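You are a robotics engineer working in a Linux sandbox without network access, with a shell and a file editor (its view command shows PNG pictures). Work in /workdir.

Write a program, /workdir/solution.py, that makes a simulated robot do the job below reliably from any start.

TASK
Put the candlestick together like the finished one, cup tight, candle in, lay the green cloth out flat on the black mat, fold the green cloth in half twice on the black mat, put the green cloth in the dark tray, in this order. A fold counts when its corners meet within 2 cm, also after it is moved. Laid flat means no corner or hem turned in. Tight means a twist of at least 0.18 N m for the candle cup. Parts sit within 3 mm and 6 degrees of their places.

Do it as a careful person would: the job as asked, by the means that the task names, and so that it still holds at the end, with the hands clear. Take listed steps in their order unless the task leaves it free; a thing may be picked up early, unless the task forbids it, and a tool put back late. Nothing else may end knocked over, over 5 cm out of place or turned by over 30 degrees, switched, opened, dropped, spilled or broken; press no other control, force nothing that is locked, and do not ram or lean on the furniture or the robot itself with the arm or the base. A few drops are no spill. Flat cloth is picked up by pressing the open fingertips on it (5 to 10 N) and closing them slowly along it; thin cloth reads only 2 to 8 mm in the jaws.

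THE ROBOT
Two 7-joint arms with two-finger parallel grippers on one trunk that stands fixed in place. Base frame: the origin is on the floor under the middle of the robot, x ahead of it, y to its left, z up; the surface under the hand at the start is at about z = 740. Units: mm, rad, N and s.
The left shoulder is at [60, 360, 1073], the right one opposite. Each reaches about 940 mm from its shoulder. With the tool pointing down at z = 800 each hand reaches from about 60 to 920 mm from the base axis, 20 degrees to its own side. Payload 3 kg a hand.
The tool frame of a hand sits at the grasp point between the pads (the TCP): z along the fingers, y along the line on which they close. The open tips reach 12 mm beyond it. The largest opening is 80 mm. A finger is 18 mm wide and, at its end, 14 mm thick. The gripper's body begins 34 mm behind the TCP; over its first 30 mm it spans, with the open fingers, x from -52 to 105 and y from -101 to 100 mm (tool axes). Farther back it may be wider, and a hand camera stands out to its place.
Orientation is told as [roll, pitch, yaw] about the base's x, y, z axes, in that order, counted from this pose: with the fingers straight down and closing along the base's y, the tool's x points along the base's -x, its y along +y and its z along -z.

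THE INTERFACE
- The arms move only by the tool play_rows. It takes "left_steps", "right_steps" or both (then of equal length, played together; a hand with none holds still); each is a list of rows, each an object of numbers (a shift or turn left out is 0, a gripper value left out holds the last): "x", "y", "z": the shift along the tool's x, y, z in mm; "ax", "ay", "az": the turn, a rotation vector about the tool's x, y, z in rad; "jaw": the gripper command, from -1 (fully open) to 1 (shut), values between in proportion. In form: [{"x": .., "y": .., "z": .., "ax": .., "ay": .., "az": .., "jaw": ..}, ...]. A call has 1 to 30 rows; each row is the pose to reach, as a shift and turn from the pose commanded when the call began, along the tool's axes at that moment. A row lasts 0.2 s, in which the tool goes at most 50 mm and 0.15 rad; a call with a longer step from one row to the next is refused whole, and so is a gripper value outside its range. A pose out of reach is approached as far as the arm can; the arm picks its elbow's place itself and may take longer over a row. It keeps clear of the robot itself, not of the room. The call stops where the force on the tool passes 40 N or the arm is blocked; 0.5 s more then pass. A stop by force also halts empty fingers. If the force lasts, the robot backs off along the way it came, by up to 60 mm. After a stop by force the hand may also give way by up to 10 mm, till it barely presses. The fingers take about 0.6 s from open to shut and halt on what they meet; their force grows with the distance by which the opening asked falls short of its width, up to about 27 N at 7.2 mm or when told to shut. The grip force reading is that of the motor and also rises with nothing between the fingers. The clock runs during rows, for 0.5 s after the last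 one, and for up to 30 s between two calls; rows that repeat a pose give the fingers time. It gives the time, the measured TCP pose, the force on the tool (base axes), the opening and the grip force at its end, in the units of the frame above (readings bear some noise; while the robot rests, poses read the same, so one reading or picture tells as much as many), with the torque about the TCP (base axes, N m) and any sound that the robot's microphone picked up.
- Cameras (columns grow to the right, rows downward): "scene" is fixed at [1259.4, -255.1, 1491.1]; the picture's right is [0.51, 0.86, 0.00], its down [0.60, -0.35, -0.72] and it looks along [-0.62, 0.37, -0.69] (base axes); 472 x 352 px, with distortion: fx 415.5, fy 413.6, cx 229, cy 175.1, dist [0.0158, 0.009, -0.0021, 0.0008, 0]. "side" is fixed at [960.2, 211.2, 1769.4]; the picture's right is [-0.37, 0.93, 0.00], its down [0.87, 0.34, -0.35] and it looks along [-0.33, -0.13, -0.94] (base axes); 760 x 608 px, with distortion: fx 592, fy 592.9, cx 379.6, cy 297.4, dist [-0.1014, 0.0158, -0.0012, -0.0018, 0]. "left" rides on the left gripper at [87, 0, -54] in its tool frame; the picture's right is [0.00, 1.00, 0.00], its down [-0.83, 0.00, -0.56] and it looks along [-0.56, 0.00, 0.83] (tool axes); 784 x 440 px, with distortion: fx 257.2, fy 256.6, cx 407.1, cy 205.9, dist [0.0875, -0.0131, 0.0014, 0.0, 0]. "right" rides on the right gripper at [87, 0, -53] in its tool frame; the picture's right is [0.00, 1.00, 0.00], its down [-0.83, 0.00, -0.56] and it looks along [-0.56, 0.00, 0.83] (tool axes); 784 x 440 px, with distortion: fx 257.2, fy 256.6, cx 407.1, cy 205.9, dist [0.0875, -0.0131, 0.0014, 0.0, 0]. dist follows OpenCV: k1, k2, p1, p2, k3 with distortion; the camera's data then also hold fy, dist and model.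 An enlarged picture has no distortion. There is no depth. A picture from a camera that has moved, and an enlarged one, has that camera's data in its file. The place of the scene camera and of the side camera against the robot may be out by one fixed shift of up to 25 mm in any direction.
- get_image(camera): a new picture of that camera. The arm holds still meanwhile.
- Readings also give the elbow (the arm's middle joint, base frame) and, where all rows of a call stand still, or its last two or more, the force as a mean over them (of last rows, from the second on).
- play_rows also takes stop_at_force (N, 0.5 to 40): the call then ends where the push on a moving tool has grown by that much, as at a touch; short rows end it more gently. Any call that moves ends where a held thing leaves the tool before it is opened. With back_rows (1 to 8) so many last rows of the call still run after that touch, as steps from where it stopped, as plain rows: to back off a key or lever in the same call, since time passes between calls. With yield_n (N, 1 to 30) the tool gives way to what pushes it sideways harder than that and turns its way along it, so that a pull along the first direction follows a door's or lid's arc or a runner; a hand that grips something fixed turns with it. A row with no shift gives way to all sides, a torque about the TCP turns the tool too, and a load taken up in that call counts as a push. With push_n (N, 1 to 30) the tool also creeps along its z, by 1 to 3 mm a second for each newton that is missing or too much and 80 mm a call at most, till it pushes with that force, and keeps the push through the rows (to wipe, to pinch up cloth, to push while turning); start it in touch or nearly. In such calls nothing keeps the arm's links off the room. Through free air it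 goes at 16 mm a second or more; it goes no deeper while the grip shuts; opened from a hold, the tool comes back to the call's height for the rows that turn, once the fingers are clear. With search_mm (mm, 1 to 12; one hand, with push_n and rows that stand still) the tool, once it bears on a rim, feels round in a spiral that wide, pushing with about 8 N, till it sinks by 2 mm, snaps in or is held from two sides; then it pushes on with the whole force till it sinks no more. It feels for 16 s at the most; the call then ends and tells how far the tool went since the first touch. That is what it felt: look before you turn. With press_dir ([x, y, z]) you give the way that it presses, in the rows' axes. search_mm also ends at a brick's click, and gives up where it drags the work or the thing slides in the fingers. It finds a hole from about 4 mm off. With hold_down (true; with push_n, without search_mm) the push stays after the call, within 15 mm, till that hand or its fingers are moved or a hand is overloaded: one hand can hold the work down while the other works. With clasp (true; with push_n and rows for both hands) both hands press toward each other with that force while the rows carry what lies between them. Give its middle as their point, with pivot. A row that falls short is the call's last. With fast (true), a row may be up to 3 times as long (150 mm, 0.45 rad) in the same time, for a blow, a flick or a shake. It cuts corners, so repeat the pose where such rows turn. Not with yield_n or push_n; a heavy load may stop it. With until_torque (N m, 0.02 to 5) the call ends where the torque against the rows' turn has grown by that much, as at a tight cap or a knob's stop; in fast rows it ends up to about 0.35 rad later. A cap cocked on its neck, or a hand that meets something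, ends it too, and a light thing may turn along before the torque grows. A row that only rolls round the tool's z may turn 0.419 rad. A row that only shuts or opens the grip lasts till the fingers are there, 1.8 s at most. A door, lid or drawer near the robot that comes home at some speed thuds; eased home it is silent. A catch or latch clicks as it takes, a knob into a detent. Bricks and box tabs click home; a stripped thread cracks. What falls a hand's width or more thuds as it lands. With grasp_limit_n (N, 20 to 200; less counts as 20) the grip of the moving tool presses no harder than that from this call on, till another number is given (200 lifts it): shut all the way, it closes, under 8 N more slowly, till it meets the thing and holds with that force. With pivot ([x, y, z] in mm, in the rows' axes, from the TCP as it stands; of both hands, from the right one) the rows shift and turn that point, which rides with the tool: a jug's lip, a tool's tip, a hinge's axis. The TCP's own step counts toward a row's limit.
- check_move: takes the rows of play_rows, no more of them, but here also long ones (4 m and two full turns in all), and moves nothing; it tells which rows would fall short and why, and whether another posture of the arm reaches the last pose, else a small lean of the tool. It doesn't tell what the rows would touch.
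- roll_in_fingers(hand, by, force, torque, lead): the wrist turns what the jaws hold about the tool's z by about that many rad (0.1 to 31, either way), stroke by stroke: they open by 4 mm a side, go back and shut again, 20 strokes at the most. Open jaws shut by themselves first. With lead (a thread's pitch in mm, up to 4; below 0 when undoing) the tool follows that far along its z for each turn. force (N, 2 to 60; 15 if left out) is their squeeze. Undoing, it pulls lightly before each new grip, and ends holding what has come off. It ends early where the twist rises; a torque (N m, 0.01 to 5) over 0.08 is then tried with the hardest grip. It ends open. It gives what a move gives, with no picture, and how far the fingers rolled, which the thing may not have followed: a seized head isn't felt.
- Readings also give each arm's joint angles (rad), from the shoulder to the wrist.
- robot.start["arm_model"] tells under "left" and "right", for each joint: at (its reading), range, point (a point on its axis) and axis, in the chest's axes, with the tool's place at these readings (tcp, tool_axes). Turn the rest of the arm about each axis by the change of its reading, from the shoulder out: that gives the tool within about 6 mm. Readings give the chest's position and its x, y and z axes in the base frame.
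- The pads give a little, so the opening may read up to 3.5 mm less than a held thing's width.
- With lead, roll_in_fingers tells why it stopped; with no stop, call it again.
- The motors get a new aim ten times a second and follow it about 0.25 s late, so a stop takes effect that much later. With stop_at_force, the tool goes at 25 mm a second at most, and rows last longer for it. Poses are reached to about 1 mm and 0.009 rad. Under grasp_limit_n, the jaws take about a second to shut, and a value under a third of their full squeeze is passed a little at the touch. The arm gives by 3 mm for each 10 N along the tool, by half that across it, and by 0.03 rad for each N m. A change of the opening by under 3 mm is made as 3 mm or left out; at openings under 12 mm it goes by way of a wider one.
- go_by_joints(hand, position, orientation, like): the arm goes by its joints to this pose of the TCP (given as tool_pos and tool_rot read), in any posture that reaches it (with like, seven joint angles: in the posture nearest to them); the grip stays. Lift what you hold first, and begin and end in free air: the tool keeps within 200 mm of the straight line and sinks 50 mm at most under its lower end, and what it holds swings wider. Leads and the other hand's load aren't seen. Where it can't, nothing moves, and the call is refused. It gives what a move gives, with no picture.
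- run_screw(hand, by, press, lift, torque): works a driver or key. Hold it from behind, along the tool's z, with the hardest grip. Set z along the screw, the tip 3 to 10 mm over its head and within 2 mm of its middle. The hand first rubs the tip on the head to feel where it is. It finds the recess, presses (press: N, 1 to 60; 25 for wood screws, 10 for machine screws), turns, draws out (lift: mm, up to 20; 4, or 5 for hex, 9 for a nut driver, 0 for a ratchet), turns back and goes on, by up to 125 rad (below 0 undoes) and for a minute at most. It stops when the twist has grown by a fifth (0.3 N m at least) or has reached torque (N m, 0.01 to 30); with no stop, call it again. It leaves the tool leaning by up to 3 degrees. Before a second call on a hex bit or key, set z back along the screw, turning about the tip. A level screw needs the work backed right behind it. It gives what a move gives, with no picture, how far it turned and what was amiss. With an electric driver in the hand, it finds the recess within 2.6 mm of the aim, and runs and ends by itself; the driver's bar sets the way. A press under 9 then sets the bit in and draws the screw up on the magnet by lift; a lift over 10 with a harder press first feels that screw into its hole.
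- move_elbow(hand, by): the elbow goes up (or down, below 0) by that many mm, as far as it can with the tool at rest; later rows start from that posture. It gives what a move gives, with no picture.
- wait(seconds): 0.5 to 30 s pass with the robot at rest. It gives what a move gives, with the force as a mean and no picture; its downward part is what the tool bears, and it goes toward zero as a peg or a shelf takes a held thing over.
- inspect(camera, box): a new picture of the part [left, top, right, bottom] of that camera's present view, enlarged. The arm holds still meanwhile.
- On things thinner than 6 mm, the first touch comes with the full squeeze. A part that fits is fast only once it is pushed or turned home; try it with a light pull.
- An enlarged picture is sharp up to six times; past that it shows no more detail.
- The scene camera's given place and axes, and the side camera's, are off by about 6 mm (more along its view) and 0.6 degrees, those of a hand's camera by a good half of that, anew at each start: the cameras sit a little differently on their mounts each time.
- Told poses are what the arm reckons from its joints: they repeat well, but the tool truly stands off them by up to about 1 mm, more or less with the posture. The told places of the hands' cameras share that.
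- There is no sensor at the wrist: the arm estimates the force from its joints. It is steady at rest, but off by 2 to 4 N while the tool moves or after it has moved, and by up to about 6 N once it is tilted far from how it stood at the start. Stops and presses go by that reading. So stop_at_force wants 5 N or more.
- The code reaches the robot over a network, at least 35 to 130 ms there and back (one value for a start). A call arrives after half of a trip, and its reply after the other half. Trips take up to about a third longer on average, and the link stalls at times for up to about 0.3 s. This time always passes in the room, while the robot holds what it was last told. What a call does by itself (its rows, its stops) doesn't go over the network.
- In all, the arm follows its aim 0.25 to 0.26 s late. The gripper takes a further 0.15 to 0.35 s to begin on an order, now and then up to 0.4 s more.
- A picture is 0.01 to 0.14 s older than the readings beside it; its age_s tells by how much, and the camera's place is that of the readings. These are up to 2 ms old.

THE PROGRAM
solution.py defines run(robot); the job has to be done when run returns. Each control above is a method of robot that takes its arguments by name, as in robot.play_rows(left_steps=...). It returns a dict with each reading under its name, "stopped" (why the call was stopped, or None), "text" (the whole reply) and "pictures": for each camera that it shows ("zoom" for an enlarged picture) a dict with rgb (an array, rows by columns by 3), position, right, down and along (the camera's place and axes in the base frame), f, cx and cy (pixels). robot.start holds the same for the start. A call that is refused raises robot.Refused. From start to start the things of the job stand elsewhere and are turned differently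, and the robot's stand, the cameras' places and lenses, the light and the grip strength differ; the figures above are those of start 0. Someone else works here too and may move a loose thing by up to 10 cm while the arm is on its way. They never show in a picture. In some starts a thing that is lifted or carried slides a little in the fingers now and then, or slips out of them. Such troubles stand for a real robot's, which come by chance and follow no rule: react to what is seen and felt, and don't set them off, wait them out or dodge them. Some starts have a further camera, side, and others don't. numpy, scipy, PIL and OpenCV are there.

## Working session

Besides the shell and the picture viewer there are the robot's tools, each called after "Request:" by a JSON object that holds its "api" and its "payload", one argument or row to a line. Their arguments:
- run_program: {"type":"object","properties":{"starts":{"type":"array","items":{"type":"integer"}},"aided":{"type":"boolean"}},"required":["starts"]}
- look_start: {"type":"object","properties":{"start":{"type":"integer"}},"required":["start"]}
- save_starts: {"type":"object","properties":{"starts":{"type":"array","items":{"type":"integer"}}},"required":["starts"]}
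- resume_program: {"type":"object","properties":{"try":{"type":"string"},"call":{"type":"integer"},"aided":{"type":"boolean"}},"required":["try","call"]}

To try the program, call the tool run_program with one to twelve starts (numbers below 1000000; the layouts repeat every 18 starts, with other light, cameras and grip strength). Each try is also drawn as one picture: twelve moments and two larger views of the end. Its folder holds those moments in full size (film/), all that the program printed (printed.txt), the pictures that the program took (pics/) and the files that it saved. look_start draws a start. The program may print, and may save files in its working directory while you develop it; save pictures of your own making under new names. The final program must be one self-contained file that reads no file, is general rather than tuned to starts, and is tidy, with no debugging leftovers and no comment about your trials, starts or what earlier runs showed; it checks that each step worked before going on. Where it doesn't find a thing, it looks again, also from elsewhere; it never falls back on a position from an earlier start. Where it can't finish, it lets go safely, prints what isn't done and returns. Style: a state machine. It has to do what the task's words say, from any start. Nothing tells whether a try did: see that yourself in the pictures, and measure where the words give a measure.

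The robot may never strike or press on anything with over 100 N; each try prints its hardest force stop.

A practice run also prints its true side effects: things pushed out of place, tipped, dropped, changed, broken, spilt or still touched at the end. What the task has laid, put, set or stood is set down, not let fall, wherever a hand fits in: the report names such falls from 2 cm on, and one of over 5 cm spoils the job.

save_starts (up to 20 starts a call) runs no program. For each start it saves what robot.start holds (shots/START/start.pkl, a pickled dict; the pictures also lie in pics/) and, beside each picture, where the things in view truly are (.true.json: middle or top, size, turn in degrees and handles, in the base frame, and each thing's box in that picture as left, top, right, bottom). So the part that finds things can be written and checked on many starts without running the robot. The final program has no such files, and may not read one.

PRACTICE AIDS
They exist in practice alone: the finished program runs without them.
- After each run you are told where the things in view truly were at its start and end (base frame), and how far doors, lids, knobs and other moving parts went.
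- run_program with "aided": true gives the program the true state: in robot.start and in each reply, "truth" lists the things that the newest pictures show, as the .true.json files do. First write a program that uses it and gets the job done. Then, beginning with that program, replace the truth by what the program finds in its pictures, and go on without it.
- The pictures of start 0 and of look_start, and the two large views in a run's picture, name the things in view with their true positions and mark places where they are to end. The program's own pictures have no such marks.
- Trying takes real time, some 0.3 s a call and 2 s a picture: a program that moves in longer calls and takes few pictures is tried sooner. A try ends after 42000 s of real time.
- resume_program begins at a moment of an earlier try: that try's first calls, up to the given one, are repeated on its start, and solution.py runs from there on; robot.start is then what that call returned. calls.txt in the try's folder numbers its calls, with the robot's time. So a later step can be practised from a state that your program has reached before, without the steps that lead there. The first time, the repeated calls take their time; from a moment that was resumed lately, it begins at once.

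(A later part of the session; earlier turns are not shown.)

Request:
{"api": "run_program", "payload": {
  "starts": [36,37,38,39,40,41,42,43,44,45,46,47],
  "aided": true
}}

```text
start 36: the program ran to its end; ended at 738 s after 377 calls; force stops 0; side effects: none; picture: runs/029_start36/film.png
truly, at the start (base frame, mm): candlestick foot middle [786.0, -171.0, 810.0], turned -88.0 degrees; brass ball middle [637.0, -140.0, 753.0], turned -65.0 degrees; brass stem middle [710.0, -231.0, 765.0], turned -103.0 degrees; brass collar middle [877.0, -162.0, 748.0], turned -92.0 degrees; drip pan middle [631.0, -229.0, 748.0], turned -99.0 degrees; red candle middle [869.0, -250.0, 790.0], turned -60.0 degrees; candle cup middle [701.0, -284.0, 758.0], turned 167.0 degrees; green cloth middle [759.0, 109.0, 764.0], its own corners [[753.0, 122.0, 743.0], [726.0, 14.0, 744.0], [723.0, 123.0, 762.0], [767.0, 234.0, 743.0]], 20% lying open; black mat top [760.0, 90.0, 742.0], turned -90.0 degrees; dark tray top [755.0, 400.0, 745.0], turned -90.0 degrees; dark tray middle [755.0, 400.0, 752.0], turned -90.0 degrees; mallet rest middle [700.0, -382.0, 768.0], turned -90.0 degrees; mallet rest middle [700.0, -438.0, 768.0], turned -90.0 degrees; red crest middle [772.0, -410.0, 771.0], turned -90.0 degrees; drilled parts block middle [775.0, -410.0, 751.0], turned -90.0 degrees; gong post middle [850.0, -382.0, 857.0], turned -90.0 degrees
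truly, at the end (base frame, mm): candlestick foot middle [613.0, -344.0, 810.0], turned -85.0 degrees; brass ball middle [637.0, -140.0, 753.0], turned -65.0 degrees; brass stem middle [710.0, -231.0, 765.0], turned -103.0 degrees; brass collar middle [877.0, -162.0, 748.0], turned -92.0 degrees; drip pan middle [631.0, -229.0, 748.0], turned -99.0 degrees; red candle middle [869.0, -250.0, 790.0], turned -60.0 degrees; candle cup middle [701.0, -284.0, 758.0], turned 167.0 degrees; green cloth middle [756.0, 374.0, 750.0], its own corners [[693.0, 296.0, 754.0], [687.0, 307.0, 746.0], [685.0, 311.0, 758.0], [697.0, 293.0, 760.0]], 26% lying open; black mat top [760.0, 90.0, 742.0], turned -90.0 degrees; dark tray top [755.0, 400.0, 745.0], turned -90.0 degrees; dark tray middle [755.0, 400.0, 752.0], turned -90.0 degrees; mallet rest middle [700.0, -382.0, 768.0], turned -90.0 degrees; mallet rest middle [700.0, -438.0, 768.0], turned -90.0 degrees; folded blue t-shirt middle [728.0, 657.0, 771.0], turned -89.0 degrees; red crest middle [772.0, -410.0, 771.0], turned -90.0 degrees; gong post middle [850.0, -382.0, 857.0], turned -90.0 degrees
FOLD_SECOND: the way down to the cloth was blocked
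Not done: put the green cloth in the dark tray.

start 37: the program ran to its end; ended at 807 s after 399 calls; force stops 0; side effects: none; picture: runs/029_start37/film.png
truly, at the start (base frame, mm): candlestick foot middle [778.0, -172.0, 810.0], turned -103.0 degrees; brass ball middle [650.0, -143.0, 753.0], turned -101.0 degrees; brass stem middle [687.0, -214.0, 765.0], turned -78.0 degrees; brass collar middle [905.0, -156.0, 748.0], turned -72.0 degrees; drip pan middle [618.0, -211.0, 748.0], turned -103.0 degrees; red candle middle [770.0, -260.0, 790.0], turned -84.0 degrees; candle cup middle [784.0, -311.0, 758.0], turned -156.0 degrees; green cloth middle [759.0, 109.0, 764.0], its own corners [[753.0, 122.0, 743.0], [726.0, 15.0, 744.0], [723.0, 123.0, 762.0], [767.0, 234.0, 743.0]], 20% lying open; black mat top [760.0, 90.0, 742.0], turned -90.0 degrees; dark tray top [755.0, 400.0, 745.0], turned -90.0 degrees; mallet rest middle [700.0, -382.0, 768.0], turned -90.0 degrees; mallet rest middle [700.0, -438.0, 768.0], turned -90.0 degrees; red crest middle [772.0, -410.0, 771.0], turned -90.0 degrees; gong post middle [850.0, -382.0, 857.0], turned -90.0 degrees; drilled parts block middle [775.0, -410.0, 751.0], turned -90.0 degrees; gong post middle [850.0, -438.0, 857.0], turned -90.0 degrees
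truly, at the end (base frame, mm): candlestick foot middle [611.0, -345.0, 810.0], turned -102.0 degrees; brass ball middle [650.0, -143.0, 753.0], turned -101.0 degrees; brass stem middle [687.0, -214.0, 765.0], turned -78.0 degrees; brass collar middle [905.0, -156.0, 748.0], turned -72.0 degrees; drip pan middle [618.0, -211.0, 748.0], turned -103.0 degrees; red candle middle [770.0, -260.0, 790.0], turned -84.0 degrees; candle cup middle [784.0, -311.0, 758.0], turned -156.0 degrees; green cloth middle [696.0, 72.0, 746.0], its own corners [[731.0, -73.0, 761.0], [757.0, 211.0, 747.0], [782.0, 208.0, 751.0], [769.0, -76.0, 745.0]], 51% lying open; black mat top [760.0, 90.0, 742.0], turned -90.0 degrees; dark tray top [755.0, 400.0, 745.0], turned -90.0 degrees; dark tray middle [755.0, 400.0, 752.0], turned -90.0 degrees; folded blue t-shirt middle [728.0, 657.0, 771.0], turned -89.0 degrees; folded blue t-shirt middle [726.0, 660.0, 750.0], turned -91.0 degrees
FOLD_SECOND: the way down to the cloth was blocked
FOLD_SECOND: the way down to the cloth was blocked
Not done: lay the green cloth out flat; fold the green cloth twice; put the green cloth in the dark tray.

start 38: the program ran to its end; ended at 1036 s after 498 calls; force stops 0; side effects: none; picture: runs/029_start38/film.png
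truly, at the start (base frame, mm): candlestick foot middle [761.0, -153.0, 810.0], turned -91.0 degrees; brass ball middle [630.0, -135.0, 753.0], turned -76.0 degrees; brass stem middle [751.0, -245.0, 765.0], turned -60.0 degrees; brass collar middle [903.0, -138.0, 748.0], turned -90.0 degrees; drip pan middle [645.0, -265.0, 748.0], turned -109.0 degrees; red candle middle [841.0, -257.0, 790.0], turned -95.0 degrees; candle cup middle [920.0, -277.0, 758.0], turned -178.0 degrees; green cloth middle [759.0, 109.0, 764.0], its own corners [[753.0, 122.0, 743.0], [726.0, 14.0, 744.0], [723.0, 123.0, 762.0], [767.0, 234.0, 743.0]], 20% lying open; black mat top [760.0, 90.0, 742.0], turned -90.0 degrees; dark tray top [755.0, 400.0, 745.0], turned -90.0 degrees; brass finial middle [655.0, -815.0, 759.0], turned 180.0 degrees; dark tray middle [755.0, 400.0, 752.0], turned -90.0 degrees
truly, at the end (base frame, mm): candlestick foot middle [613.0, -347.0, 810.0], turned -91.0 degrees; brass ball middle [630.0, -135.0, 753.0], turned -76.0 degrees; brass stem middle [751.0, -245.0, 765.0], turned -60.0 degrees; brass collar middle [903.0, -138.0, 748.0], turned -90.0 degrees; drip pan middle [645.0, -265.0, 748.0], turned -109.0 degrees; red candle middle [841.0, -257.0, 790.0], turned -95.0 degrees; candle cup middle [920.0, -277.0, 758.0], turned -178.0 degrees; green cloth middle [696.0, 85.0, 747.0], its own corners [[619.0, -34.0, 745.0], [628.0, -55.0, 743.0], [659.0, 237.0, 744.0], [637.0, 212.0, 745.0]], 46% lying open; black mat top [760.0, 90.0, 742.0], turned -90.0 degrees; dark tray top [755.0, 400.0, 745.0], turned -90.0 degrees; mallet rest middle [700.0, -382.0, 768.0], turned -90.0 degrees; mallet rest middle [700.0, -438.0, 768.0], turned -90.0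 degrees; red crest middle [772.0, -410.0, 771.0], turned -90.0 degrees; gong post middle [850.0, -382.0, 857.0], turned -90.0 degrees; gong post middle [850.0, -438.0, 857.0], turned -90.0 degrees; drilled parts block middle [775.0, -410.0, 751.0], turned -90.0 degrees
FOLD_SECOND: the way down to the cloth was blocked
FOLD_SECOND: the way down to the cloth was blocked
Not done: fold the green cloth twice; put the green cloth in the dark tray.

start 39: the program ran to its end; ended at 887 s after 437 calls; force stops 0; side effects: none; picture: runs/029_start39/film.png
truly, at the start (base frame, mm): candlestick foot middle [750.0, -54.0, 810.0], turned -89.0 degrees; brass ball middle [649.0, -52.0, 753.0], turned -109.0 degrees; brass stem middle [724.0, -202.0, 765.0], turned -60.0 degrees; brass collar middle [846.0, -50.0, 748.0], turned -106.0 degrees; drip pan middle [632.0, -158.0, 748.0], turned -112.0 degrees; red candle middle [894.0, -56.0, 790.0], turned -68.0 degrees; candle cup middle [754.0, -147.0, 758.0], turned -166.0 degrees; green cloth middle [759.0, 209.0, 764.0], its own corners [[753.0, 222.0, 743.0], [726.0, 115.0, 744.0], [723.0, 223.0, 762.0], [767.0, 334.0, 743.0]], 20% lying open; black mat top [760.0, 190.0, 742.0], turned -90.0 degrees; dark tray top [755.0, 500.0, 745.0], turned -90.0 degrees; gong post middle [850.0, -282.0, 857.0], turned -90.0 degrees; mallet rest middle [700.0, -282.0, 768.0], turned -90.0 degrees; gong post middle [850.0, -338.0, 857.0], turned -90.0 degrees; mallet rest middle [700.0, -338.0, 768.0], turned -90.0 degrees; red crest middle [772.0, -310.0, 771.0], turned -90.0 degrees; drilled parts block middle [775.0, -310.0, 751.0], turned -90.0 degrees
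truly, at the end (base frame, mm): candlestick foot middle [612.0, -245.0, 810.0], turned -89.0 degrees; brass ball middle [652.0, -38.0, 753.0], turned -113.0 degrees; brass stem middle [724.0, -202.0, 765.0], turned -60.0 degrees; brass collar middle [846.0, -50.0, 748.0], turned -106.0 degrees; drip pan middle [632.0, -158.0, 748.0], turned -112.0 degrees; red candle middle [894.0, -56.0, 790.0], turned -68.0 degrees; candle cup middle [754.0, -147.0, 758.0], turned -166.0 degrees; green cloth middle [753.0, 172.0, 745.0], its own corners [[624.0, 14.0, 743.0], [617.0, 294.0, 763.0], [852.0, 321.0, 748.0], [822.0, 55.0, 748.0]], 85% lying open; black mat top [760.0, 190.0, 742.0], turned -90.0 degrees; dark tray top [755.0, 500.0, 745.0], turned -90.0 degrees; dark tray middle [755.0, 500.0, 752.0], turned -90.0 degrees; folded blue t-shirt middle [728.0, 757.0, 771.0], turned -89.0 degrees; folded blue t-shirt middle [726.0, 760.0, 750.0], turned -91.0 degrees
FOLD_SECOND: the way down to the cloth was blocked
SMOOTH: the way to a corner of the cloth was blocked
Not done: lay the green cloth out flat; fold the green cloth twice; put the green cloth in the dark tray.

start 40: the program ran to its end; ended at 810 s after 386 calls; force stops 0; side effects: none; picture: runs/029_start40/film.png
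truly, at the start (base frame, mm): candlestick foot middle [802.0, -175.0, 810.0], turned -93.0 degrees; brass ball middle [597.0, -134.0, 753.0], turned -108.0 degrees; brass stem middle [730.0, -310.0, 765.0], turned -113.0 degrees; brass collar middle [882.0, -125.0, 748.0], turned -80.0 degrees; drip pan middle [675.0, -161.0, 748.0], turned -59.0 degrees; red candle middle [907.0, -193.0, 790.0], turned -119.0 degrees; candle cup middle [805.0, -271.0, 758.0], turned -169.0 degrees; green cloth middle [759.0, 109.0, 764.0], its own corners [[753.0, 122.0, 743.0], [726.0, 14.0, 744.0], [723.0, 123.0, 762.0], [767.0, 234.0, 743.0]], 20% lying open; black mat top [760.0, 90.0, 742.0], turned -90.0 degrees; dark tray top [755.0, 400.0, 745.0], turned -90.0 degrees; brass finial middle [655.0, -815.0, 759.0], turned 180.0 degrees; brass finial middle [655.0, -880.0, 759.0], turned 180.0 degrees; small mallet middle [745.0, -850.0, 764.0], turned -90.0 degrees; dark tray middle [755.0, 400.0, 752.0], turned -90.0 degrees; mallet stand middle [745.0, -850.0, 752.0], turned -90.0 degrees; gong beam middle [686.0, -625.0, 749.0], turned -90.0 degrees
truly, at the end (base frame, mm): candlestick foot middle [613.0, -347.0, 810.0], turned -93.0 degrees; brass ball middle [597.0, -134.0, 753.0], turned -108.0 degrees; brass stem middle [730.0, -310.0, 765.0], turned -113.0 degrees; brass collar middle [882.0, -125.0, 748.0], turned -80.0 degrees; drip pan middle [675.0, -161.0, 748.0], turned -59.0 degrees; red candle middle [907.0, -193.0, 790.0], turned -119.0 degrees; candle cup middle [805.0, -271.0, 758.0], turned -169.0 degrees; green cloth middle [684.0, 83.0, 748.0], its own corners [[622.0, -25.0, 743.0], [612.0, 147.0, 743.0], [610.0, 160.0, 762.0], [621.0, -23.0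, 745.0]], 33% lying open; black mat top [760.0, 90.0, 742.0], turned -90.0 degrees; dark tray top [755.0, 400.0, 745.0], turned -90.0 degrees; mallet rest middle [700.0, -382.0, 768.0], turned -90.0 degrees; mallet rest middle [700.0, -438.0, 768.0], turned -90.0 degrees; red crest middle [772.0, -410.0, 771.0], turned -90.0 degrees; gong post middle [850.0, -382.0, 857.0], turned -90.0 degrees; gong post middle [850.0, -438.0, 857.0], turned -90.0 degrees; drilled parts block middle [775.0, -410.0, 751.0], turned -90.0 degrees
FOLD_SECOND: the way down to the cloth was blocked
Not done: fold the green cloth twice; put the green cloth in the dark tray.

start 41: the program ran to its end; ended at 813 s after 410 calls; force stops 0; side effects: none; picture: runs/029_start41/film.png
truly, at the start (base frame, mm): candlestick foot middle [792.0, -161.0, 810.0], turned -88.0 degrees; brass ball middle [597.0, -129.0, 753.0], turned -91.0 degrees; brass stem middle [744.0, -265.0, 765.0], turned -63.0 degrees; brass collar middle [886.0, -165.0, 748.0], turned -97.0 degrees; drip pan middle [641.0, -238.0, 748.0], turned -123.0 degrees; red candle middle [935.0, -218.0, 790.0], turned -104.0 degrees; candle cup middle [819.0, -266.0, 758.0], turned -153.0 degrees; green cloth middle [759.0, 109.0, 764.0], its own corners [[753.0, 122.0, 743.0], [726.0, 14.0, 744.0], [723.0, 123.0, 762.0], [767.0, 234.0, 743.0]], 20% lying open; black mat top [760.0, 90.0, 742.0], turned -90.0 degrees; dark tray top [755.0, 400.0, 745.0], turned -90.0 degrees; mallet rest middle [700.0, -382.0, 768.0], turned -90.0 degrees; gong post middle [850.0, -382.0, 857.0], turned -90.0 degrees; mallet rest middle [700.0, -438.0, 768.0], turned -90.0 degrees; red crest middle [772.0, -410.0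, 771.0], turned -90.0 degrees; gong post middle [850.0, -438.0, 857.0], turned -90.0 degrees; drilled parts block middle [775.0, -410.0, 751.0], turned -90.0 degrees
truly, at the end (base frame, mm): candlestick foot middle [611.0, -345.0, 810.0], turned -88.0 degrees; brass ball middle [597.0, -129.0, 753.0], turned -91.0 degrees; brass stem middle [744.0, -265.0, 765.0], turned -63.0 degrees; brass collar middle [886.0, -165.0, 748.0], turned -97.0 degrees; drip pan middle [641.0, -238.0, 748.0], turned -123.0 degrees; red candle middle [935.0, -218.0, 790.0], turned -104.0 degrees; candle cup middle [819.0, -266.0, 758.0], turned -153.0 degrees; green cloth middle [700.0, 83.0, 751.0], its own corners [[659.0, -42.0, 743.0], [629.0, 196.0, 743.0], [617.0, 178.0, 752.0], [658.0, -31.0, 750.0]], 38% lying open; black mat top [760.0, 90.0, 742.0], turned -90.0 degrees; dark tray top [755.0, 400.0, 745.0], turned -90.0 degrees; mallet rest middle [700.0, -382.0, 768.0], turned -90.0 degrees; mallet rest middle [700.0, -438.0, 768.0], turned -90.0 degrees; red crest middle [772.0, -410.0, 771.0], turned -90.0 degrees; gong post middle [850.0, -382.0, 857.0], turned -90.0 degrees; gong post middle [850.0, -438.0, 857.0], turned -90.0 degrees; drilled parts block middle [775.0, -410.0, 751.0], turned -90.0 degrees
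FOLD_SECOND: the way down to the cloth was blocked
FOLD_SECOND: the way down to the cloth was blocked
Not done: fold the green cloth twice; put the green cloth in the dark tray.

start 42: the program ran to its end; ended at 882 s after 450 calls; force stops 0; side effects: none; picture: runs/029_start42/film.png
truly, at the start (base frame, mm): candlestick foot middle [776.0, -167.0, 810.0], turned -98.0 degrees; brass ball middle [605.0, -139.0, 753.0], turned -121.0 degrees; brass stem middle [718.0, -300.0, 765.0], turned -96.0 degrees; brass collar middle [921.0, -166.0, 748.0], turned -104.0 degrees; drip pan middle [635.0, -209.0, 748.0], turned -96.0 degrees; red candle middle [770.0, -255.0, 790.0], turned -113.0 degrees; candle cup middle [700.0, -254.0, 758.0], turned -177.0 degrees; green cloth middle [759.0, 109.0, 764.0], its own corners [[753.0, 122.0, 743.0], [726.0, 14.0, 744.0], [723.0, 123.0, 762.0], [767.0, 234.0, 743.0]], 20% lying open; black mat top [760.0, 90.0, 742.0], turned -90.0 degrees; dark tray top [755.0, 400.0, 745.0], turned -90.0 degrees; mallet rest middle [700.0, -382.0, 768.0], turned -90.0 degrees; gong post middle [850.0, -382.0, 857.0], turned -90.0 degrees; mallet rest middle [700.0, -438.0, 768.0], turned -90.0 degrees; red crest middle [772.0, -410.0, 771.0], turned -90.0 degrees; gong post middle [850.0, -438.0, 857.0], turned -90.0 degrees; drilled parts block middle [775.0, -410.0, 751.0], turned -90.0 degrees
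truly, at the end (base frame, mm): candlestick foot middle [612.0, -346.0, 810.0], turned -99.0 degrees; brass ball middle [605.0, -139.0, 753.0], turned -121.0 degrees; brass stem middle [718.0, -300.0, 765.0], turned -96.0 degrees; brass collar middle [921.0, -166.0, 748.0], turned -104.0 degrees; drip pan middle [635.0, -209.0, 748.0], turned -96.0 degrees; red candle middle [770.0, -255.0, 790.0], turned -113.0 degrees; candle cup middle [700.0, -254.0, 758.0], turned -177.0 degrees; green cloth middle [753.0, 383.0, 751.0], its own corners [[687.0, 303.0, 748.0], [697.0, 329.0, 746.0], [700.0, 308.0, 764.0], [677.0, 306.0, 746.0]], 28% lying open; black mat top [760.0, 90.0, 742.0], turned -90.0 degrees; dark tray top [755.0, 400.0, 745.0], turned -90.0 degrees; dark tray middle [755.0, 400.0, 752.0], turned -90.0 degrees; mallet rest middle [700.0, -382.0, 768.0], turned -90.0 degrees; mallet rest middle [700.0, -438.0, 768.0], turned -90.0 degrees; red crest middle [772.0, -410.0, 771.0], turned -90.0 degrees; folded blue t-shirt middle [728.0, 657.0, 771.0], turned -89.0 degrees; gong post middle [850.0, -382.0, 857.0], turned -90.0 degrees

start 43: the program ran to its end; ended at 818 s after 381 calls; force stops 0; side effects: none; picture: runs/029_start43/film.png
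truly, at the start (base frame, mm): candlestick foot middle [788.0, -171.0, 810.0], turned -104.0 degrees; brass ball middle [604.0, -146.0, 753.0], turned -73.0 degrees; brass stem middle [658.0, -173.0, 765.0], turned -86.0 degrees; brass collar middle [881.0, -145.0, 748.0], turned -109.0 degrees; drip pan middle [611.0, -259.0, 748.0], turned -108.0 degrees; red candle middle [929.0, -175.0, 790.0], turned -50.0 degrees; candle cup middle [768.0, -292.0, 758.0], turned -173.0 degrees; green cloth middle [759.0, 109.0, 764.0], its own corners [[753.0, 122.0, 743.0], [726.0, 14.0, 744.0], [723.0, 123.0, 762.0], [767.0, 234.0, 743.0]], 20% lying open; black mat top [760.0, 90.0, 742.0], turned -90.0 degrees; dark tray top [755.0, 400.0, 745.0], turned -90.0 degrees; gong post middle [850.0, -382.0, 857.0], turned -90.0 degrees; mallet rest middle [700.0, -382.0, 768.0], turned -90.0 degrees; gong post middle [850.0, -438.0, 857.0], turned -90.0 degrees; red crest middle [772.0, -410.0, 771.0], turned -90.0 degrees; mallet rest middle [700.0, -438.0, 768.0], turned -90.0 degrees; drilled parts block middle [775.0, -410.0, 751.0], turned -90.0 degrees
truly, at the end (base frame, mm): candlestick foot middle [743.0, -187.0, 810.0], turned -103.0 degrees; brass ball middle [604.0, -146.0, 753.0], turned -73.0 degrees; brass stem middle [658.0, -173.0, 765.0], turned -86.0 degrees; brass collar middle [881.0, -145.0, 748.0], turned -109.0 degrees; drip pan middle [611.0, -259.0, 748.0], turned -108.0 degrees; red candle middle [929.0, -175.0, 790.0], turned -50.0 degrees; candle cup middle [768.0, -292.0, 758.0], turned -173.0 degrees; green cloth middle [771.0, 60.0, 745.0], its own corners [[892.0, 224.0, 754.0], [866.0, -38.0, 749.0], [660.0, -109.0, 741.0], [609.0,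 173.0, 750.0]], 91% lying open; black mat top [760.0, 90.0, 742.0], turned -90.0 degrees; dark tray top [755.0, 400.0, 745.0], turned -90.0 degrees; dark tray middle [755.0, 400.0, 752.0], turned -90.0 degrees; folded blue t-shirt middle [728.0, 657.0, 771.0], turned -89.0 degrees; folded blue t-shirt middle [727.0, 660.0, 750.0], turned -91.0 degrees
Not done: lay the green cloth out flat; fold the green cloth twice; put the green cloth in the dark tray.

start 44: the program ran to its end; ended at 759 s after 404 calls; force stops 1, the hardest at 40 N; side effects: none; picture: runs/029_start44/film.png
truly, at the start (base frame, mm): candlestick foot middle [783.0, -178.0, 810.0], turned -88.0 degrees; brass ball middle [670.0, -135.0, 753.0], turned -76.0 degrees; brass stem middle [682.0, -235.0, 765.0], turned -89.0 degrees; brass collar middle [867.0, -145.0, 748.0], turned -85.0 degrees; drip pan middle [607.0, -235.0, 748.0], turned -105.0 degrees; red candle middle [861.0, -258.0, 790.0], turned -101.0 degrees; candle cup middle [692.0, -297.0, 758.0], turned -163.0 degrees; green cloth middle [759.0, 109.0, 764.0], its own corners [[753.0, 122.0, 743.0], [726.0, 14.0, 744.0], [723.0, 123.0, 762.0], [767.0, 234.0, 743.0]], 20% lying open; black mat top [760.0, 90.0, 742.0], turned -90.0 degrees; dark tray top [755.0, 400.0, 745.0], turned -90.0 degrees; mallet rest middle [700.0, -382.0, 768.0], turned -90.0 degrees; mallet rest middle [700.0, -438.0, 768.0], turned -90.0 degrees; gong post middle [850.0, -382.0, 857.0], turned -90.0 degrees; red crest middle [772.0, -410.0, 771.0], turned -90.0 degrees; gong post middle [850.0, -438.0, 857.0], turned -90.0 degrees; drilled parts block middle [775.0, -410.0, 751.0], turned -90.0 degrees
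truly, at the end (base frame, mm): candlestick foot middle [612.0, -344.0, 810.0], turned -86.0 degrees; brass ball middle [670.0, -135.0, 753.0], turned -76.0 degrees; brass stem middle [682.0, -235.0, 765.0], turned -89.0 degrees; brass collar middle [867.0, -145.0, 748.0], turned -85.0 degrees; drip pan middle [607.0, -235.0, 748.0], turned -105.0 degrees; red candle middle [861.0, -258.0, 790.0], turned -101.0 degrees; candle cup middle [692.0, -297.0, 758.0], turned -163.0 degrees; green cloth middle [764.0, 362.0, 755.0], its own corners [[727.0, 273.0, 760.0], [697.0, 293.0, 749.0], [675.0, 320.0, 752.0], [717.0, 283.0, 767.0]], 28% lying open; black mat top [760.0, 90.0, 742.0], turned -90.0 degrees; dark tray top [755.0, 400.0, 745.0], turned -90.0 degrees; dark tray middle [755.0, 400.0, 752.0], turned -90.0 degrees; mallet rest middle [700.0, -382.0, 768.0], turned -90.0 degrees; mallet rest middle [700.0, -438.0, 768.0], turned -90.0 degrees; folded blue t-shirt middle [728.0, 657.0, 771.0], turned -89.0 degrees; red crest middle [772.0, -410.0, 771.0], turned -90.0 degrees; gong post middle [850.0, -382.0, 857.0], turned -90.0 degrees
SPREAD: the way down to the cloth was blocked
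FOLD_SECOND: the way down to the cloth was blocked
Not done: put the green cloth in the dark tray.

start 45: the program ran to its end; ended at 907 s after 453 calls; force stops 0; side effects: none; picture: runs/029_start45/film.png
truly, at the start (base frame, mm): candlestick foot middle [794.0, -160.0, 810.0], turned -96.0 degrees; brass ball middle [637.0, -141.0, 753.0], turned -94.0 degrees; brass stem middle [701.0, -277.0, 765.0], turned -103.0 degrees; brass collar middle [916.0, -131.0, 748.0], turned -125.0 degrees; drip pan middle [655.0, -218.0, 748.0], turned -83.0 degrees; red candle middle [854.0, -245.0, 790.0], turned -60.0 degrees; candle cup middle [791.0, -248.0, 758.0], turned 146.0 degrees; green cloth middle [759.0, 109.0, 764.0], its own corners [[753.0, 122.0, 743.0], [726.0, 15.0, 744.0], [723.0, 123.0, 762.0], [767.0, 234.0, 743.0]], 20% lying open; black mat top [760.0, 90.0, 742.0], turned -90.0 degrees; dark tray top [755.0, 400.0, 745.0], turned -90.0 degrees; mallet rest middle [700.0, -382.0, 768.0], turned -90.0 degrees; mallet rest middle [700.0, -438.0, 768.0], turned -90.0 degrees; red crest middle [772.0, -410.0, 771.0], turned -90.0 degrees; gong post middle [850.0, -382.0, 857.0], turned -90.0 degrees; drilled parts block middle [775.0, -410.0, 751.0], turned -90.0 degrees; dark tray middle [755.0, 400.0, 752.0], turned -90.0 degrees
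truly, at the end (base frame, mm): candlestick foot middle [611.0, -345.0, 810.0], turned -98.0 degrees; brass ball middle [637.0, -141.0, 753.0], turned -94.0 degrees; brass stem middle [701.0, -277.0, 765.0], turned -103.0 degrees; brass collar middle [916.0, -131.0, 748.0], turned -125.0 degrees; drip pan middle [655.0, -218.0, 748.0], turned -83.0 degrees; red candle middle [854.0, -245.0, 790.0], turned -60.0 degrees; candle cup middle [791.0, -248.0, 758.0], turned 146.0 degrees; green cloth middle [712.0, 44.0, 745.0], its own corners [[602.0, 204.0, 743.0], [871.0, 170.0, 744.0], [829.0, -121.0, 753.0], [564.0, -86.0, 752.0]], 91% lying open; black mat top [760.0, 90.0, 742.0], turned -90.0 degrees; dark tray top [755.0, 400.0, 745.0], turned -90.0 degrees; dark tray middle [755.0, 400.0, 752.0], turned -90.0 degrees; folded blue t-shirt middle [728.0, 657.0, 771.0], turned -89.0 degrees; folded blue t-shirt middle [726.0, 660.0, 750.0], turned -91.0 degrees
SPREAD: the fingers closed on nothing
SPREAD: the fingers closed on nothing
FOLD_SECOND: the way down to the cloth was blocked
Not done: lay the green cloth out flat; fold the green cloth twice; put the green cloth in the dark tray.

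start 46: the program ran to its end; ended at 671 s after 330 calls; force stops 0; side effects: none; picture: runs/029_start46/film.png
truly, at the start (base frame, mm): candlestick foot middle [795.0, -171.0, 810.0], turned -98.0 degrees; brass ball middle [695.0, -154.0, 753.0], turned -121.0 degrees; brass stem middle [716.0, -270.0, 765.0], turned -54.0 degrees; brass collar middle [907.0, -149.0, 748.0], turned -98.0 degrees; drip pan middle [631.0, -263.0, 748.0], turned -104.0 degrees; red candle middle [909.0, -249.0, 790.0], turned -89.0 degrees; candle cup middle [810.0, -291.0, 758.0], turned 163.0 degrees; green cloth middle [759.0, 109.0, 764.0], its own corners [[753.0, 122.0, 743.0], [726.0, 14.0, 744.0], [723.0, 123.0, 762.0], [767.0, 234.0, 743.0]], 20% lying open; black mat top [760.0, 90.0, 742.0], turned -90.0 degrees; dark tray top [755.0, 400.0, 745.0], turned -90.0 degrees; mallet rest middle [700.0, -382.0, 768.0], turned -90.0 degrees; mallet rest middle [700.0, -438.0, 768.0], turned -90.0 degrees; gong post middle [850.0, -382.0, 857.0], turned -90.0 degrees; red crest middle [772.0, -410.0, 771.0], turned -90.0 degrees; gong post middle [850.0, -438.0, 857.0], turned -90.0 degrees; drilled parts block middle [775.0, -410.0, 751.0], turned -90.0 degrees
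truly, at the end (base frame, mm): candlestick foot middle [612.0, -347.0, 810.0], turned -99.0 degrees; brass ball middle [695.0, -154.0, 753.0], turned -121.0 degrees; brass stem middle [716.0, -270.0, 765.0], turned -54.0 degrees; brass collar middle [907.0, -149.0, 748.0], turned -98.0 degrees; drip pan middle [631.0, -263.0, 748.0], turned -104.0 degrees; red candle middle [909.0, -249.0, 790.0], turned -89.0 degrees; candle cup middle [810.0, -291.0, 758.0], turned 163.0 degrees; green cloth middle [693.0, 84.0, 747.0], its own corners [[617.0, 186.0, 747.0], [621.0, 187.0, 745.0], [633.0, -17.0, 746.0], [630.0, -16.0, 747.0]], 36% lying open; black mat top [760.0, 90.0, 742.0], turned -90.0 degrees; dark tray top [755.0, 400.0, 745.0], turned -90.0 degrees; mallet rest middle [700.0, -382.0, 768.0], turned -90.0 degrees; mallet rest middle [700.0, -438.0, 768.0], turned -90.0 degrees; red crest middle [772.0, -410.0, 771.0], turned -90.0 degrees; gong post middle [850.0, -382.0, 857.0], turned -90.0 degrees; gong post middle [850.0, -438.0, 857.0], turned -90.0 degrees; drilled parts block middle [775.0, -410.0, 751.0], turned -90.0 degrees
FOLD_SECOND: the way down to the cloth was blocked
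FOLD_SECOND: the way down to the cloth was blocked
Not done: fold the green cloth twice; put the green cloth in the dark tray.

start 47: the program ran to its end; ended at 934 s after 476 calls; force stops 0; side effects: none; picture: runs/029_start47/film.png
truly, at the start (base frame, mm): candlestick foot middle [790.0, -166.0, 810.0], turned -101.0 degrees; brass ball middle [588.0, -130.0, 753.0], turned -102.0 degrees; brass stem middle [677.0, -268.0, 765.0], turned -57.0 degrees; brass collar middle [921.0, -164.0, 748.0], turned -98.0 degrees; drip pan middle [601.0, -223.0, 748.0], turned -75.0 degrees; red candle middle [821.0, -280.0, 790.0], turned -84.0 degrees; candle cup middle [684.0, -201.0, 758.0], turned -141.0 degrees; green cloth middle [759.0, 109.0, 764.0], its own corners [[753.0, 122.0, 743.0], [726.0, 14.0, 744.0], [723.0, 123.0, 762.0], [767.0, 234.0, 743.0]], 20% lying open; black mat top [760.0, 90.0, 742.0], turned -90.0 degrees; dark tray top [755.0, 400.0, 745.0], turned -90.0 degrees; mallet rest middle [700.0, -382.0, 768.0], turned -90.0 degrees; mallet rest middle [700.0, -438.0, 768.0], turned -90.0 degrees; red crest middle [772.0, -410.0, 771.0], turned -90.0 degrees; gong post middle [850.0, -382.0, 857.0], turned -90.0 degrees; drilled parts block middle [775.0, -410.0, 751.0], turned -90.0 degrees
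truly, at the end (base frame, mm): candlestick foot middle [612.0, -345.0, 810.0], turned -101.0 degrees; brass ball middle [588.0, -130.0, 753.0], turned -102.0 degrees; brass stem middle [677.0, -268.0, 765.0], turned -57.0 degrees; brass collar middle [921.0, -164.0, 748.0], turned -98.0 degrees; drip pan middle [601.0, -223.0, 748.0], turned -75.0 degrees; red candle middle [821.0, -280.0, 790.0], turned -84.0 degrees; candle cup middle [684.0, -201.0, 758.0], turned -141.0 degrees; green cloth middle [750.0, 77.0, 744.0], its own corners [[600.0, 215.0, 746.0], [611.0, -76.0, 750.0], [896.0, -63.0, 757.0], [891.0, 229.0, 750.0]], 96% lying open; black mat top [760.0, 90.0, 742.0], turned -90.0 degrees; dark tray top [755.0, 400.0, 745.0], turned -90.0 degrees; dark tray middle [755.0, 400.0, 752.0], turned -90.0 degrees; folded blue t-shirt middle [728.0, 657.0, 771.0], turned -89.0 degrees; folded blue t-shirt middle [727.0, 660.0, 750.0], turned -91.0 degrees
FOLD_SECOND: the way down to the cloth was blocked
Not done: lay the green cloth out flat; fold the green cloth twice; put the green cloth in the dark tray.
```

```bash
cd /workdir; python tools/meas.py 029; python tools/f1.py 029; grep -h -B2 "SETBACK fold_second" runs/029_start3[67]/log.txt | cut -c1-700 | head -12
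```

```text
36 20 tr31 to45 aw98(m4 s289) [F1 m5 19,6] !fold_s:down [se m103 27,6]
     un21 tr37 aw60 to91(m52 s215) aw98(m15 s282) to97(m12 s285) sm97(m6 s288) [F1 m6 5,15] <F2 m15 D47/47> <st m13 D22/22>
37 20 tr27 aw78 to97(m5 s285) [F1 m6 6,19] !fold_s:down [se m99 15,21]
     un28 tr32 aw52 to96(m10 s281) aw97(m8 s267) [F1 m4 15,7] !fold_s:down [se m72 16,11]
     un39 to48 aw49 aw49 to51
38 20 tr29 to48 aw74 aw77 tr29 aw97(m19 s243) sm98(m28 s251) to98(m18 s263) sm99(m19 s261) aw99(m21 s266) sm99(m7 s282) [F1 m6 28,2] !fold_s:down [se m90 38,2]
     un19 tr17 tr18 tr39 aw97(m18 s255) sm97(m8 s273) [F1 m14 18,12] !fold_s:down [se m46 23,33]
39 20 tr31 to38 aw33 tr30 aw62 to88 aw94(m19 s273) sm95(m8 s282) [F1 m15 5,16] !fold_s:down [se m66 18,18]
     un26 tr32 aw94(m16 s269) !smooth:to se96(m16 s275) to82 aw97(m22 s265) sm99(m7 s280) to94(m22 s252) sm95(m30 s243) aw85
40 20 tr29 aw50 tr40 aw48 tr30 aw60 aw64 aw72 tr27 aw80 to81 aw92(m24 s247) sm93(m13 s261) aw93(m16 s267) sm95(m13 s284) [F1 m14 3,23] !fold_s:down [se m108 3,23]
41 20 tr37 aw99(m8 s285) [F1 m6 4,4] !fold_s:down [se m101 13,18]
     un31 to46 aw49 aw32 to34 aw35 tr37 aw43 aw79 aw93(m28 s249) sm95(m9 s269) [F1 m10 8,15] !fold_s:down [se m97 13,23]
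42 20 tr37 to61 aw71 to95(m14 s261) sm97(m11 s263) [F1 m33 48,29]
     un24 tr37 aw43 tr36 aw96(m24 s268) sm97(m18 s272) to92(m15 s265) sm92(m28 s252) aw96(m14 s267) sm96(m11 s277) [F1 m19 30,28] <F2 m10 D95/95> <st m13 D30/30>
43 20 tr30 aw66 aw98(m7 s271) [F1 m26 34,24]
     un19 tr32 aw46 aw67 aw86 tr30 aw54 aw47 tr29 aw47 tr22 tr22 tr25 tr44 aw91(m54 s218)
44 20 tr32 to52 aw57 !spread:down se57 aw81 to95(m4 s272) [F1 m5 15,6] !fold_s:down [se m60 25,11]
     un21 tr36 aw67 to97(m10 s276) sm99(m6 s286) [F1 m7 11,10] <F2 m19 D77/77> <st m19 D70/71>
45 20 tr38 !spread:close se41 !spread:close se41 to56 aw98(m5 s288) [F1 m5 7,3] !fold_s:down [se m108 20,14]
     un33 tr28 aw54 to79 aw84 to90 sm91(m26 s276) aw82 to91(m22 s259) sm93(m17 s264) aw83 to89 sm91(m14 s267)
46 20 tr27 to43 aw47 to95(m21 s283) sm97(m6 s287) [F1 m8 5,6] !fold_s:down [se m89 13,16]
     un29 tr38 aw98(m9 s282) to98(m8 s286) [F1 m5 6,6] !fold_s:down [se m92 3,5]
47 20 tr32 aw45 aw45 tr32 aw38 aw36 tr32 to70 aw81 to96(m10 s289) sm96(m7 s287) [F1 m6 7,6] !fold_s:down [se m60 19,10]
     un21 tr26 tr47 aw61 to93(m30 s270) sm95(m22 s272) aw95(m15 s284) sm96(m14 s285)
36 # 1 r L294 off  1.8 in 25 w 2.4 draw near  19 far  46 z0  5  6 final [18. -2. -4.] 19
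36 # 1 l L289 off -1.8 in 29 w 2.2 draw near  16 far  20 z0  5  1 final [ 1. -2. -6.] 6
36 # 9 r L292 off  3.3 in  6 w 2.8 draw near  22 far  16 z0  2  3 final [ 0.  2. -5.] 5
36 # 9 l L288 off  2.4 in  7 w 2.4 draw near  18 far  20 z0 10 14 final [  4.   5. -14.] 15
37 # 1 r L290 off  2.3 in 24 w 2.5 draw near  19 far  21 z0  3 12 final [ 3. -5. -1.] 6
37 # 1 l L285 off -2.3 in 28 w 2.7 draw near  38 far  18 z0 12  4 final [-16.   0. -10.] 19
37 # 9 r L285 off  4.1 in 19 w 2.1 draw near  18 far  16 z0  9 22 final [  3.  -8. -12.] 15
37 # 9 l L291 off  1.0 in 21 w 2.3 draw near  18 far  24 z0  1 13 final [ 4. -6.  0.] 7
38 # 1 r L291 off -6.7 in 18 w 2.4 draw near  17 far  22 z0 22  1 final [ -2. -18. -21.] 28
38 # 1 l L293 off  0.6 in 24 w 2.6 draw near  18 far  22 z0  1 11 final [ 1.  1. -1.] 2
38 # 9 r L272 off  4.2 in 18 w 2.4 draw near  27 far  27 z0  1 25 final [-14.  12.  -1.] 18
38 # 9 l L293 off -2.1 in 28 w 2.0 draw near  17 far  24 z0  1  1 final [ 6. 10. -1.] 12
39 # 1 r L289 off -2.0 in 23 w 2.0 draw near  18 far  19 z0  1  1 final [-1.  5.  2.] 5
39 # 1 l L282 off -1.4 in 30 w 2.0 draw near  16 far  17 z0  5  7 final [  8.  10. -10.] 16
40 # 1 r L283 off  0.7 in 23 w 2.1 draw near  16 far  26 z0  2 17 final [ 1. -3. -1.] 3
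40 # 1 l L287 off  1.7 in 32 w 1.9 draw near  17 far  20 z0 14 15 final [  0. -10. -21.] 23
41 # 1 r L285 off -1.5 in 24 w 2.5 draw near  18 far  20 z0  1  1 final [-2. -3. -2.] 4
41 # 1 l L292 off  1.3 in 29 w 2.5 draw near  20 far  19 z0  1 10 final [ 3. -3. -1.] 4
41 # 9 r L287 off  2.6 in 18 w 2.3 draw near  19 far  18 z0  1 19 final [ 3. -7. -1.] 8
41 # 9 l L294 off  0.8 in 24 w 2.3 draw near  21 far  19 z0  9 12 final [  2.   3. -15.] 15
42 # 1 r L263 off -9.6 in 26 w 2.3 draw near  12 far  27 z0  2  1 final [ 37. -30.   0.] 48
42 # 1 l L292 off -2.7 in 28 w 2.5 draw near  29 far  20 z0  1  1 final [-14. -25.   0.] 29
42 # 5 r L284 off -0.1 in 24 w 2.3 draw near  30 far  11 z0  6 16 final [-28.  10.  -6.] 30
42 # 5 l L277 off -3.4 in 23 w 2.5 draw near  29 far  24 z0 15 15 final [-11.  19. -18.] 28
43 # 1 r L270 off  3.0 in  4 w 3.0 draw near  25 far  14 z0  7 22 final [-27.  19.  -7.] 34
43 # 1 l L295 off -2.8 in  7 w 2.8 draw near  14 far  22 z0  3  1 final [ 5. 23. -3.] 24
44 # 1 r L291 off  0.2 in  1 w 2.3 draw near  22 far  16 z0 11  6 final [ -1.  -8. -13.] 15
44 # 1 l L272 off -4.1 in  8 w 2.9 draw near  32 far  14 z0  1  5 final [ 5. -3.  1.] 6
44 # 9 r L292 off  1.3 in 23 w 2.5 draw near  21 far  18 z0 11  1 final [ -1.   1. -11.] 11
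44 # 9 l L291 off -0.3 in 21 w 2.7 draw near  18 far  19 z0 12  1 final [ 1.  7. -7.] 10
45 # 1 r L293 off  1.6 in  3 w 2.5 draw near  17 far  18 z0  4  9 final [ 6.  2. -4.] 7
45 # 1 l L289 off -0.2 in 12 w 2.5 draw near  17 far  19 z0  1  1 final [ 1.  3. -1.] 3
46 # 1 r L288 off -0.6 in 20 w 3.1 draw near  18 far  18 z0  1  1 final [ 1. -4. -2.] 5
46 # 1 l L291 off -0.4 in 26 w 2.4 draw near  17 far  21 z0  1  7 final [ 5. -3.  0.] 6
46 # 9 r L286 off  0.0 in 22 w 2.4 draw near  14 far  21 z0  1  1 final [ 5.  0. -3.] 6
46 # 9 l L294 off -0.2 in 24 w 2.0 draw near  18 far  19 z0  1  1 final [ 5.  0. -3.] 6
47 # 1 r L292 off  0.7 in 28 w 2.2 draw near  20 far  17 z0  1  3 final [ 5. -5.  2.] 7
47 # 1 l L294 off  1.7 in 22 w 2.2 draw near  22 far  18 z0  1  2 final [ 2. -6.  0.] 6
  #139 play_rows {} t=265.5 rt=1596 |r n10 [627.0, -86.2, 948.7] [0.0, -0.501, -0.003] F[-0.3, 1.6, 1.6] T[-0.08, 0.07, -0.16] w54.4 g0.1 >> right hand out of reach, approached as far as the arm can: row 4 (row 4: the arm would meet the other arm; short by 40.0 mm and 0.0 rad)
  #140 play_rows {} t=266.3 rt=1604 |r n10 [627.0, -86.2, 948.8] [0.0, -0.501, -0.003] F[-0.3, 1.7, 1.5] T[-0.1, 0.08, -0.17] w54.4 g0.1 >> right hand out of reach, approached as far as the arm can: row 1 (row 1: the arm would meet the other arm; short by 25.0 mm and 0.0 rad)
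SETBACK fold_second the way down to the cloth was blocked 
--
  #139 play_rows {} t=278.8 rt=1698 |r n10 [632.3, 11.8, 844.1] [-0.003, -0.498, -0.005] F[0.1, -2.2, -2.5] T[0.36, -0.43, 0.1] w53.6 g0.0 >> right hand out of reach, approached as far as the arm can: row 8 (row 8: the arm would meet the other arm; short by 12.0 mm and 0.0 rad)
  #140 play_rows {} t=280.4 rt=1708 |r n5 [631.9, 15.9, 841.6] [-0.002, -0.498, -0.005] F[-0.4, -1.9, -2.1] T[0.35, -0.35, 0.11] w53.6 g0.1 >> right hand out of reach, approached as far as the arm can: row 1 (row 1: the arm would meet the other arm; short by 18.0 mm and 0.0 rad)
SETBACK fold_second the way down to the cloth was blocked 
--
  #297 play_rows {} t=582.2 rt=3357 |r n10 [632.3, 15.1, 841.6] [-0.001, -0.503, -0.005] F[-0.4, -2.3, -0.1] T[0.54, -0.14, 0.18] w54.1 g0.1 >> right hand out of reach, approached as far as the arm can: row 9 (row 9: the arm would meet the other arm; short by 37.0 mm and 0.0 rad)
  #298 play_rows {} t=583.0 rt=3364 |r n4 [631.7, 16.4, 840.4] [-0.001, -0.503, -0.005] F[-0.4, -2.2, -0.7] T[0.53, -0.22, 0.15] w54.1 g0.0 >> right hand out of reach, approached as far as the arm can: row 1 (row 1: the arm would meet the other arm; short by 23.0 mm and 0.0 rad)
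SETBACK fold_second the way down to the cloth was blocked 
```

```bash
cd /workdir; ls runs | sed 's/_start.*//' | uniq -c | tr '\n' ' '; cat tools/pics.py
```

```text
      1 002       2 003       1 004       6 005       6 006      12 007       1 008      12 009       1 010      12 011      12 012      12 013      12 014      12 015      12 016       1 017       1 018       1 019       1 020      12 021      12 022       1 023       1 024       1 025       1 026       1 027       1 028      12 029 # pics.py run "python condition on m (and k)" width cols [half size]: montage of top pictures centred on the cloth
import sys,cv2; sys.path.insert(0,'/workdir/tools')
from meas import *
exec(open('/workdir/tools/off.py').read())
run,cond,w,cols=sys.argv[1],sys.argv[2],int(sys.argv[3]),int(sys.argv[4]); half=float(sys.argv[5]) if len(sys.argv)>5 else 190
def picture_of(d):
    L=open(d+'/log.txt').read().split('\n'); E=cam_errors(os.path.basename(d))
    fs=[f for f in sorted(glob.glob(d+'/pics/*.png'),key=lambda f:int(os.path.basename(f).split('_')[0])) if not os.path.basename(f).startswith('000')]
    calls=[l for l in L if re.match(r'  #\d+ (get_image|inspect)',l)]
    by={int(l.split()[0][1:]):(f,'left' if "'left'" in l else 'right') for l,f in zip(calls,fs)}
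    shots={int(l.split()[1]):int(l.split()[2]) for l in L if l.startswith('RECT')}
    return lambda shot:(lambda f,h:loadview(f,h).correct(E[h]))(*by[shots[shot]])
if __name__=='__main__':
    ims=[]
    for k,ev in load(run).items():
        ms=[m for m in ev if not isinstance(m,str)]; pic=None
        for i,m in enumerate(ms):
            nxt=ms[i+1] if i+1<len(ms) else {'label':'','folds':-1}; l=m['label']
            if eval(cond):
                pic=pic or picture_of(m['dir']); v=pic(m['shot']); c=np.mean(m['pts'],0); g=Grid(c-half,c+half,2*half/w)
                im=np.ascontiguousarray(v.sample(at(g.xy,746.)))[:w,:w].copy()
                for j,p in enumerate(m['corners'] or []):
                    q=v.on_plane(v.project(np.array([p])),746.)[0]; u=((q[:2]-g.low)/g.cell)[::-1].astype(int); cv2.circle(im,tuple(map(int,u)),2,[(255,0,255),(255,0,0),(0,255,255),(255,255,0)][j],-1)
                im=show(im); cv2.putText(im,f"{k}/{m['shot']} {brief(m)}",(2,12),0,0.42,(255,255,0),1); ims.append(im)
    tile(ims,cols)
```

```bash
cd /workdir; python tools/pics.py 029 "(m['folds']==0 and nxt['folds']==1) or l=='fold_first'" 200 8 180
```

```text
(no output)
```

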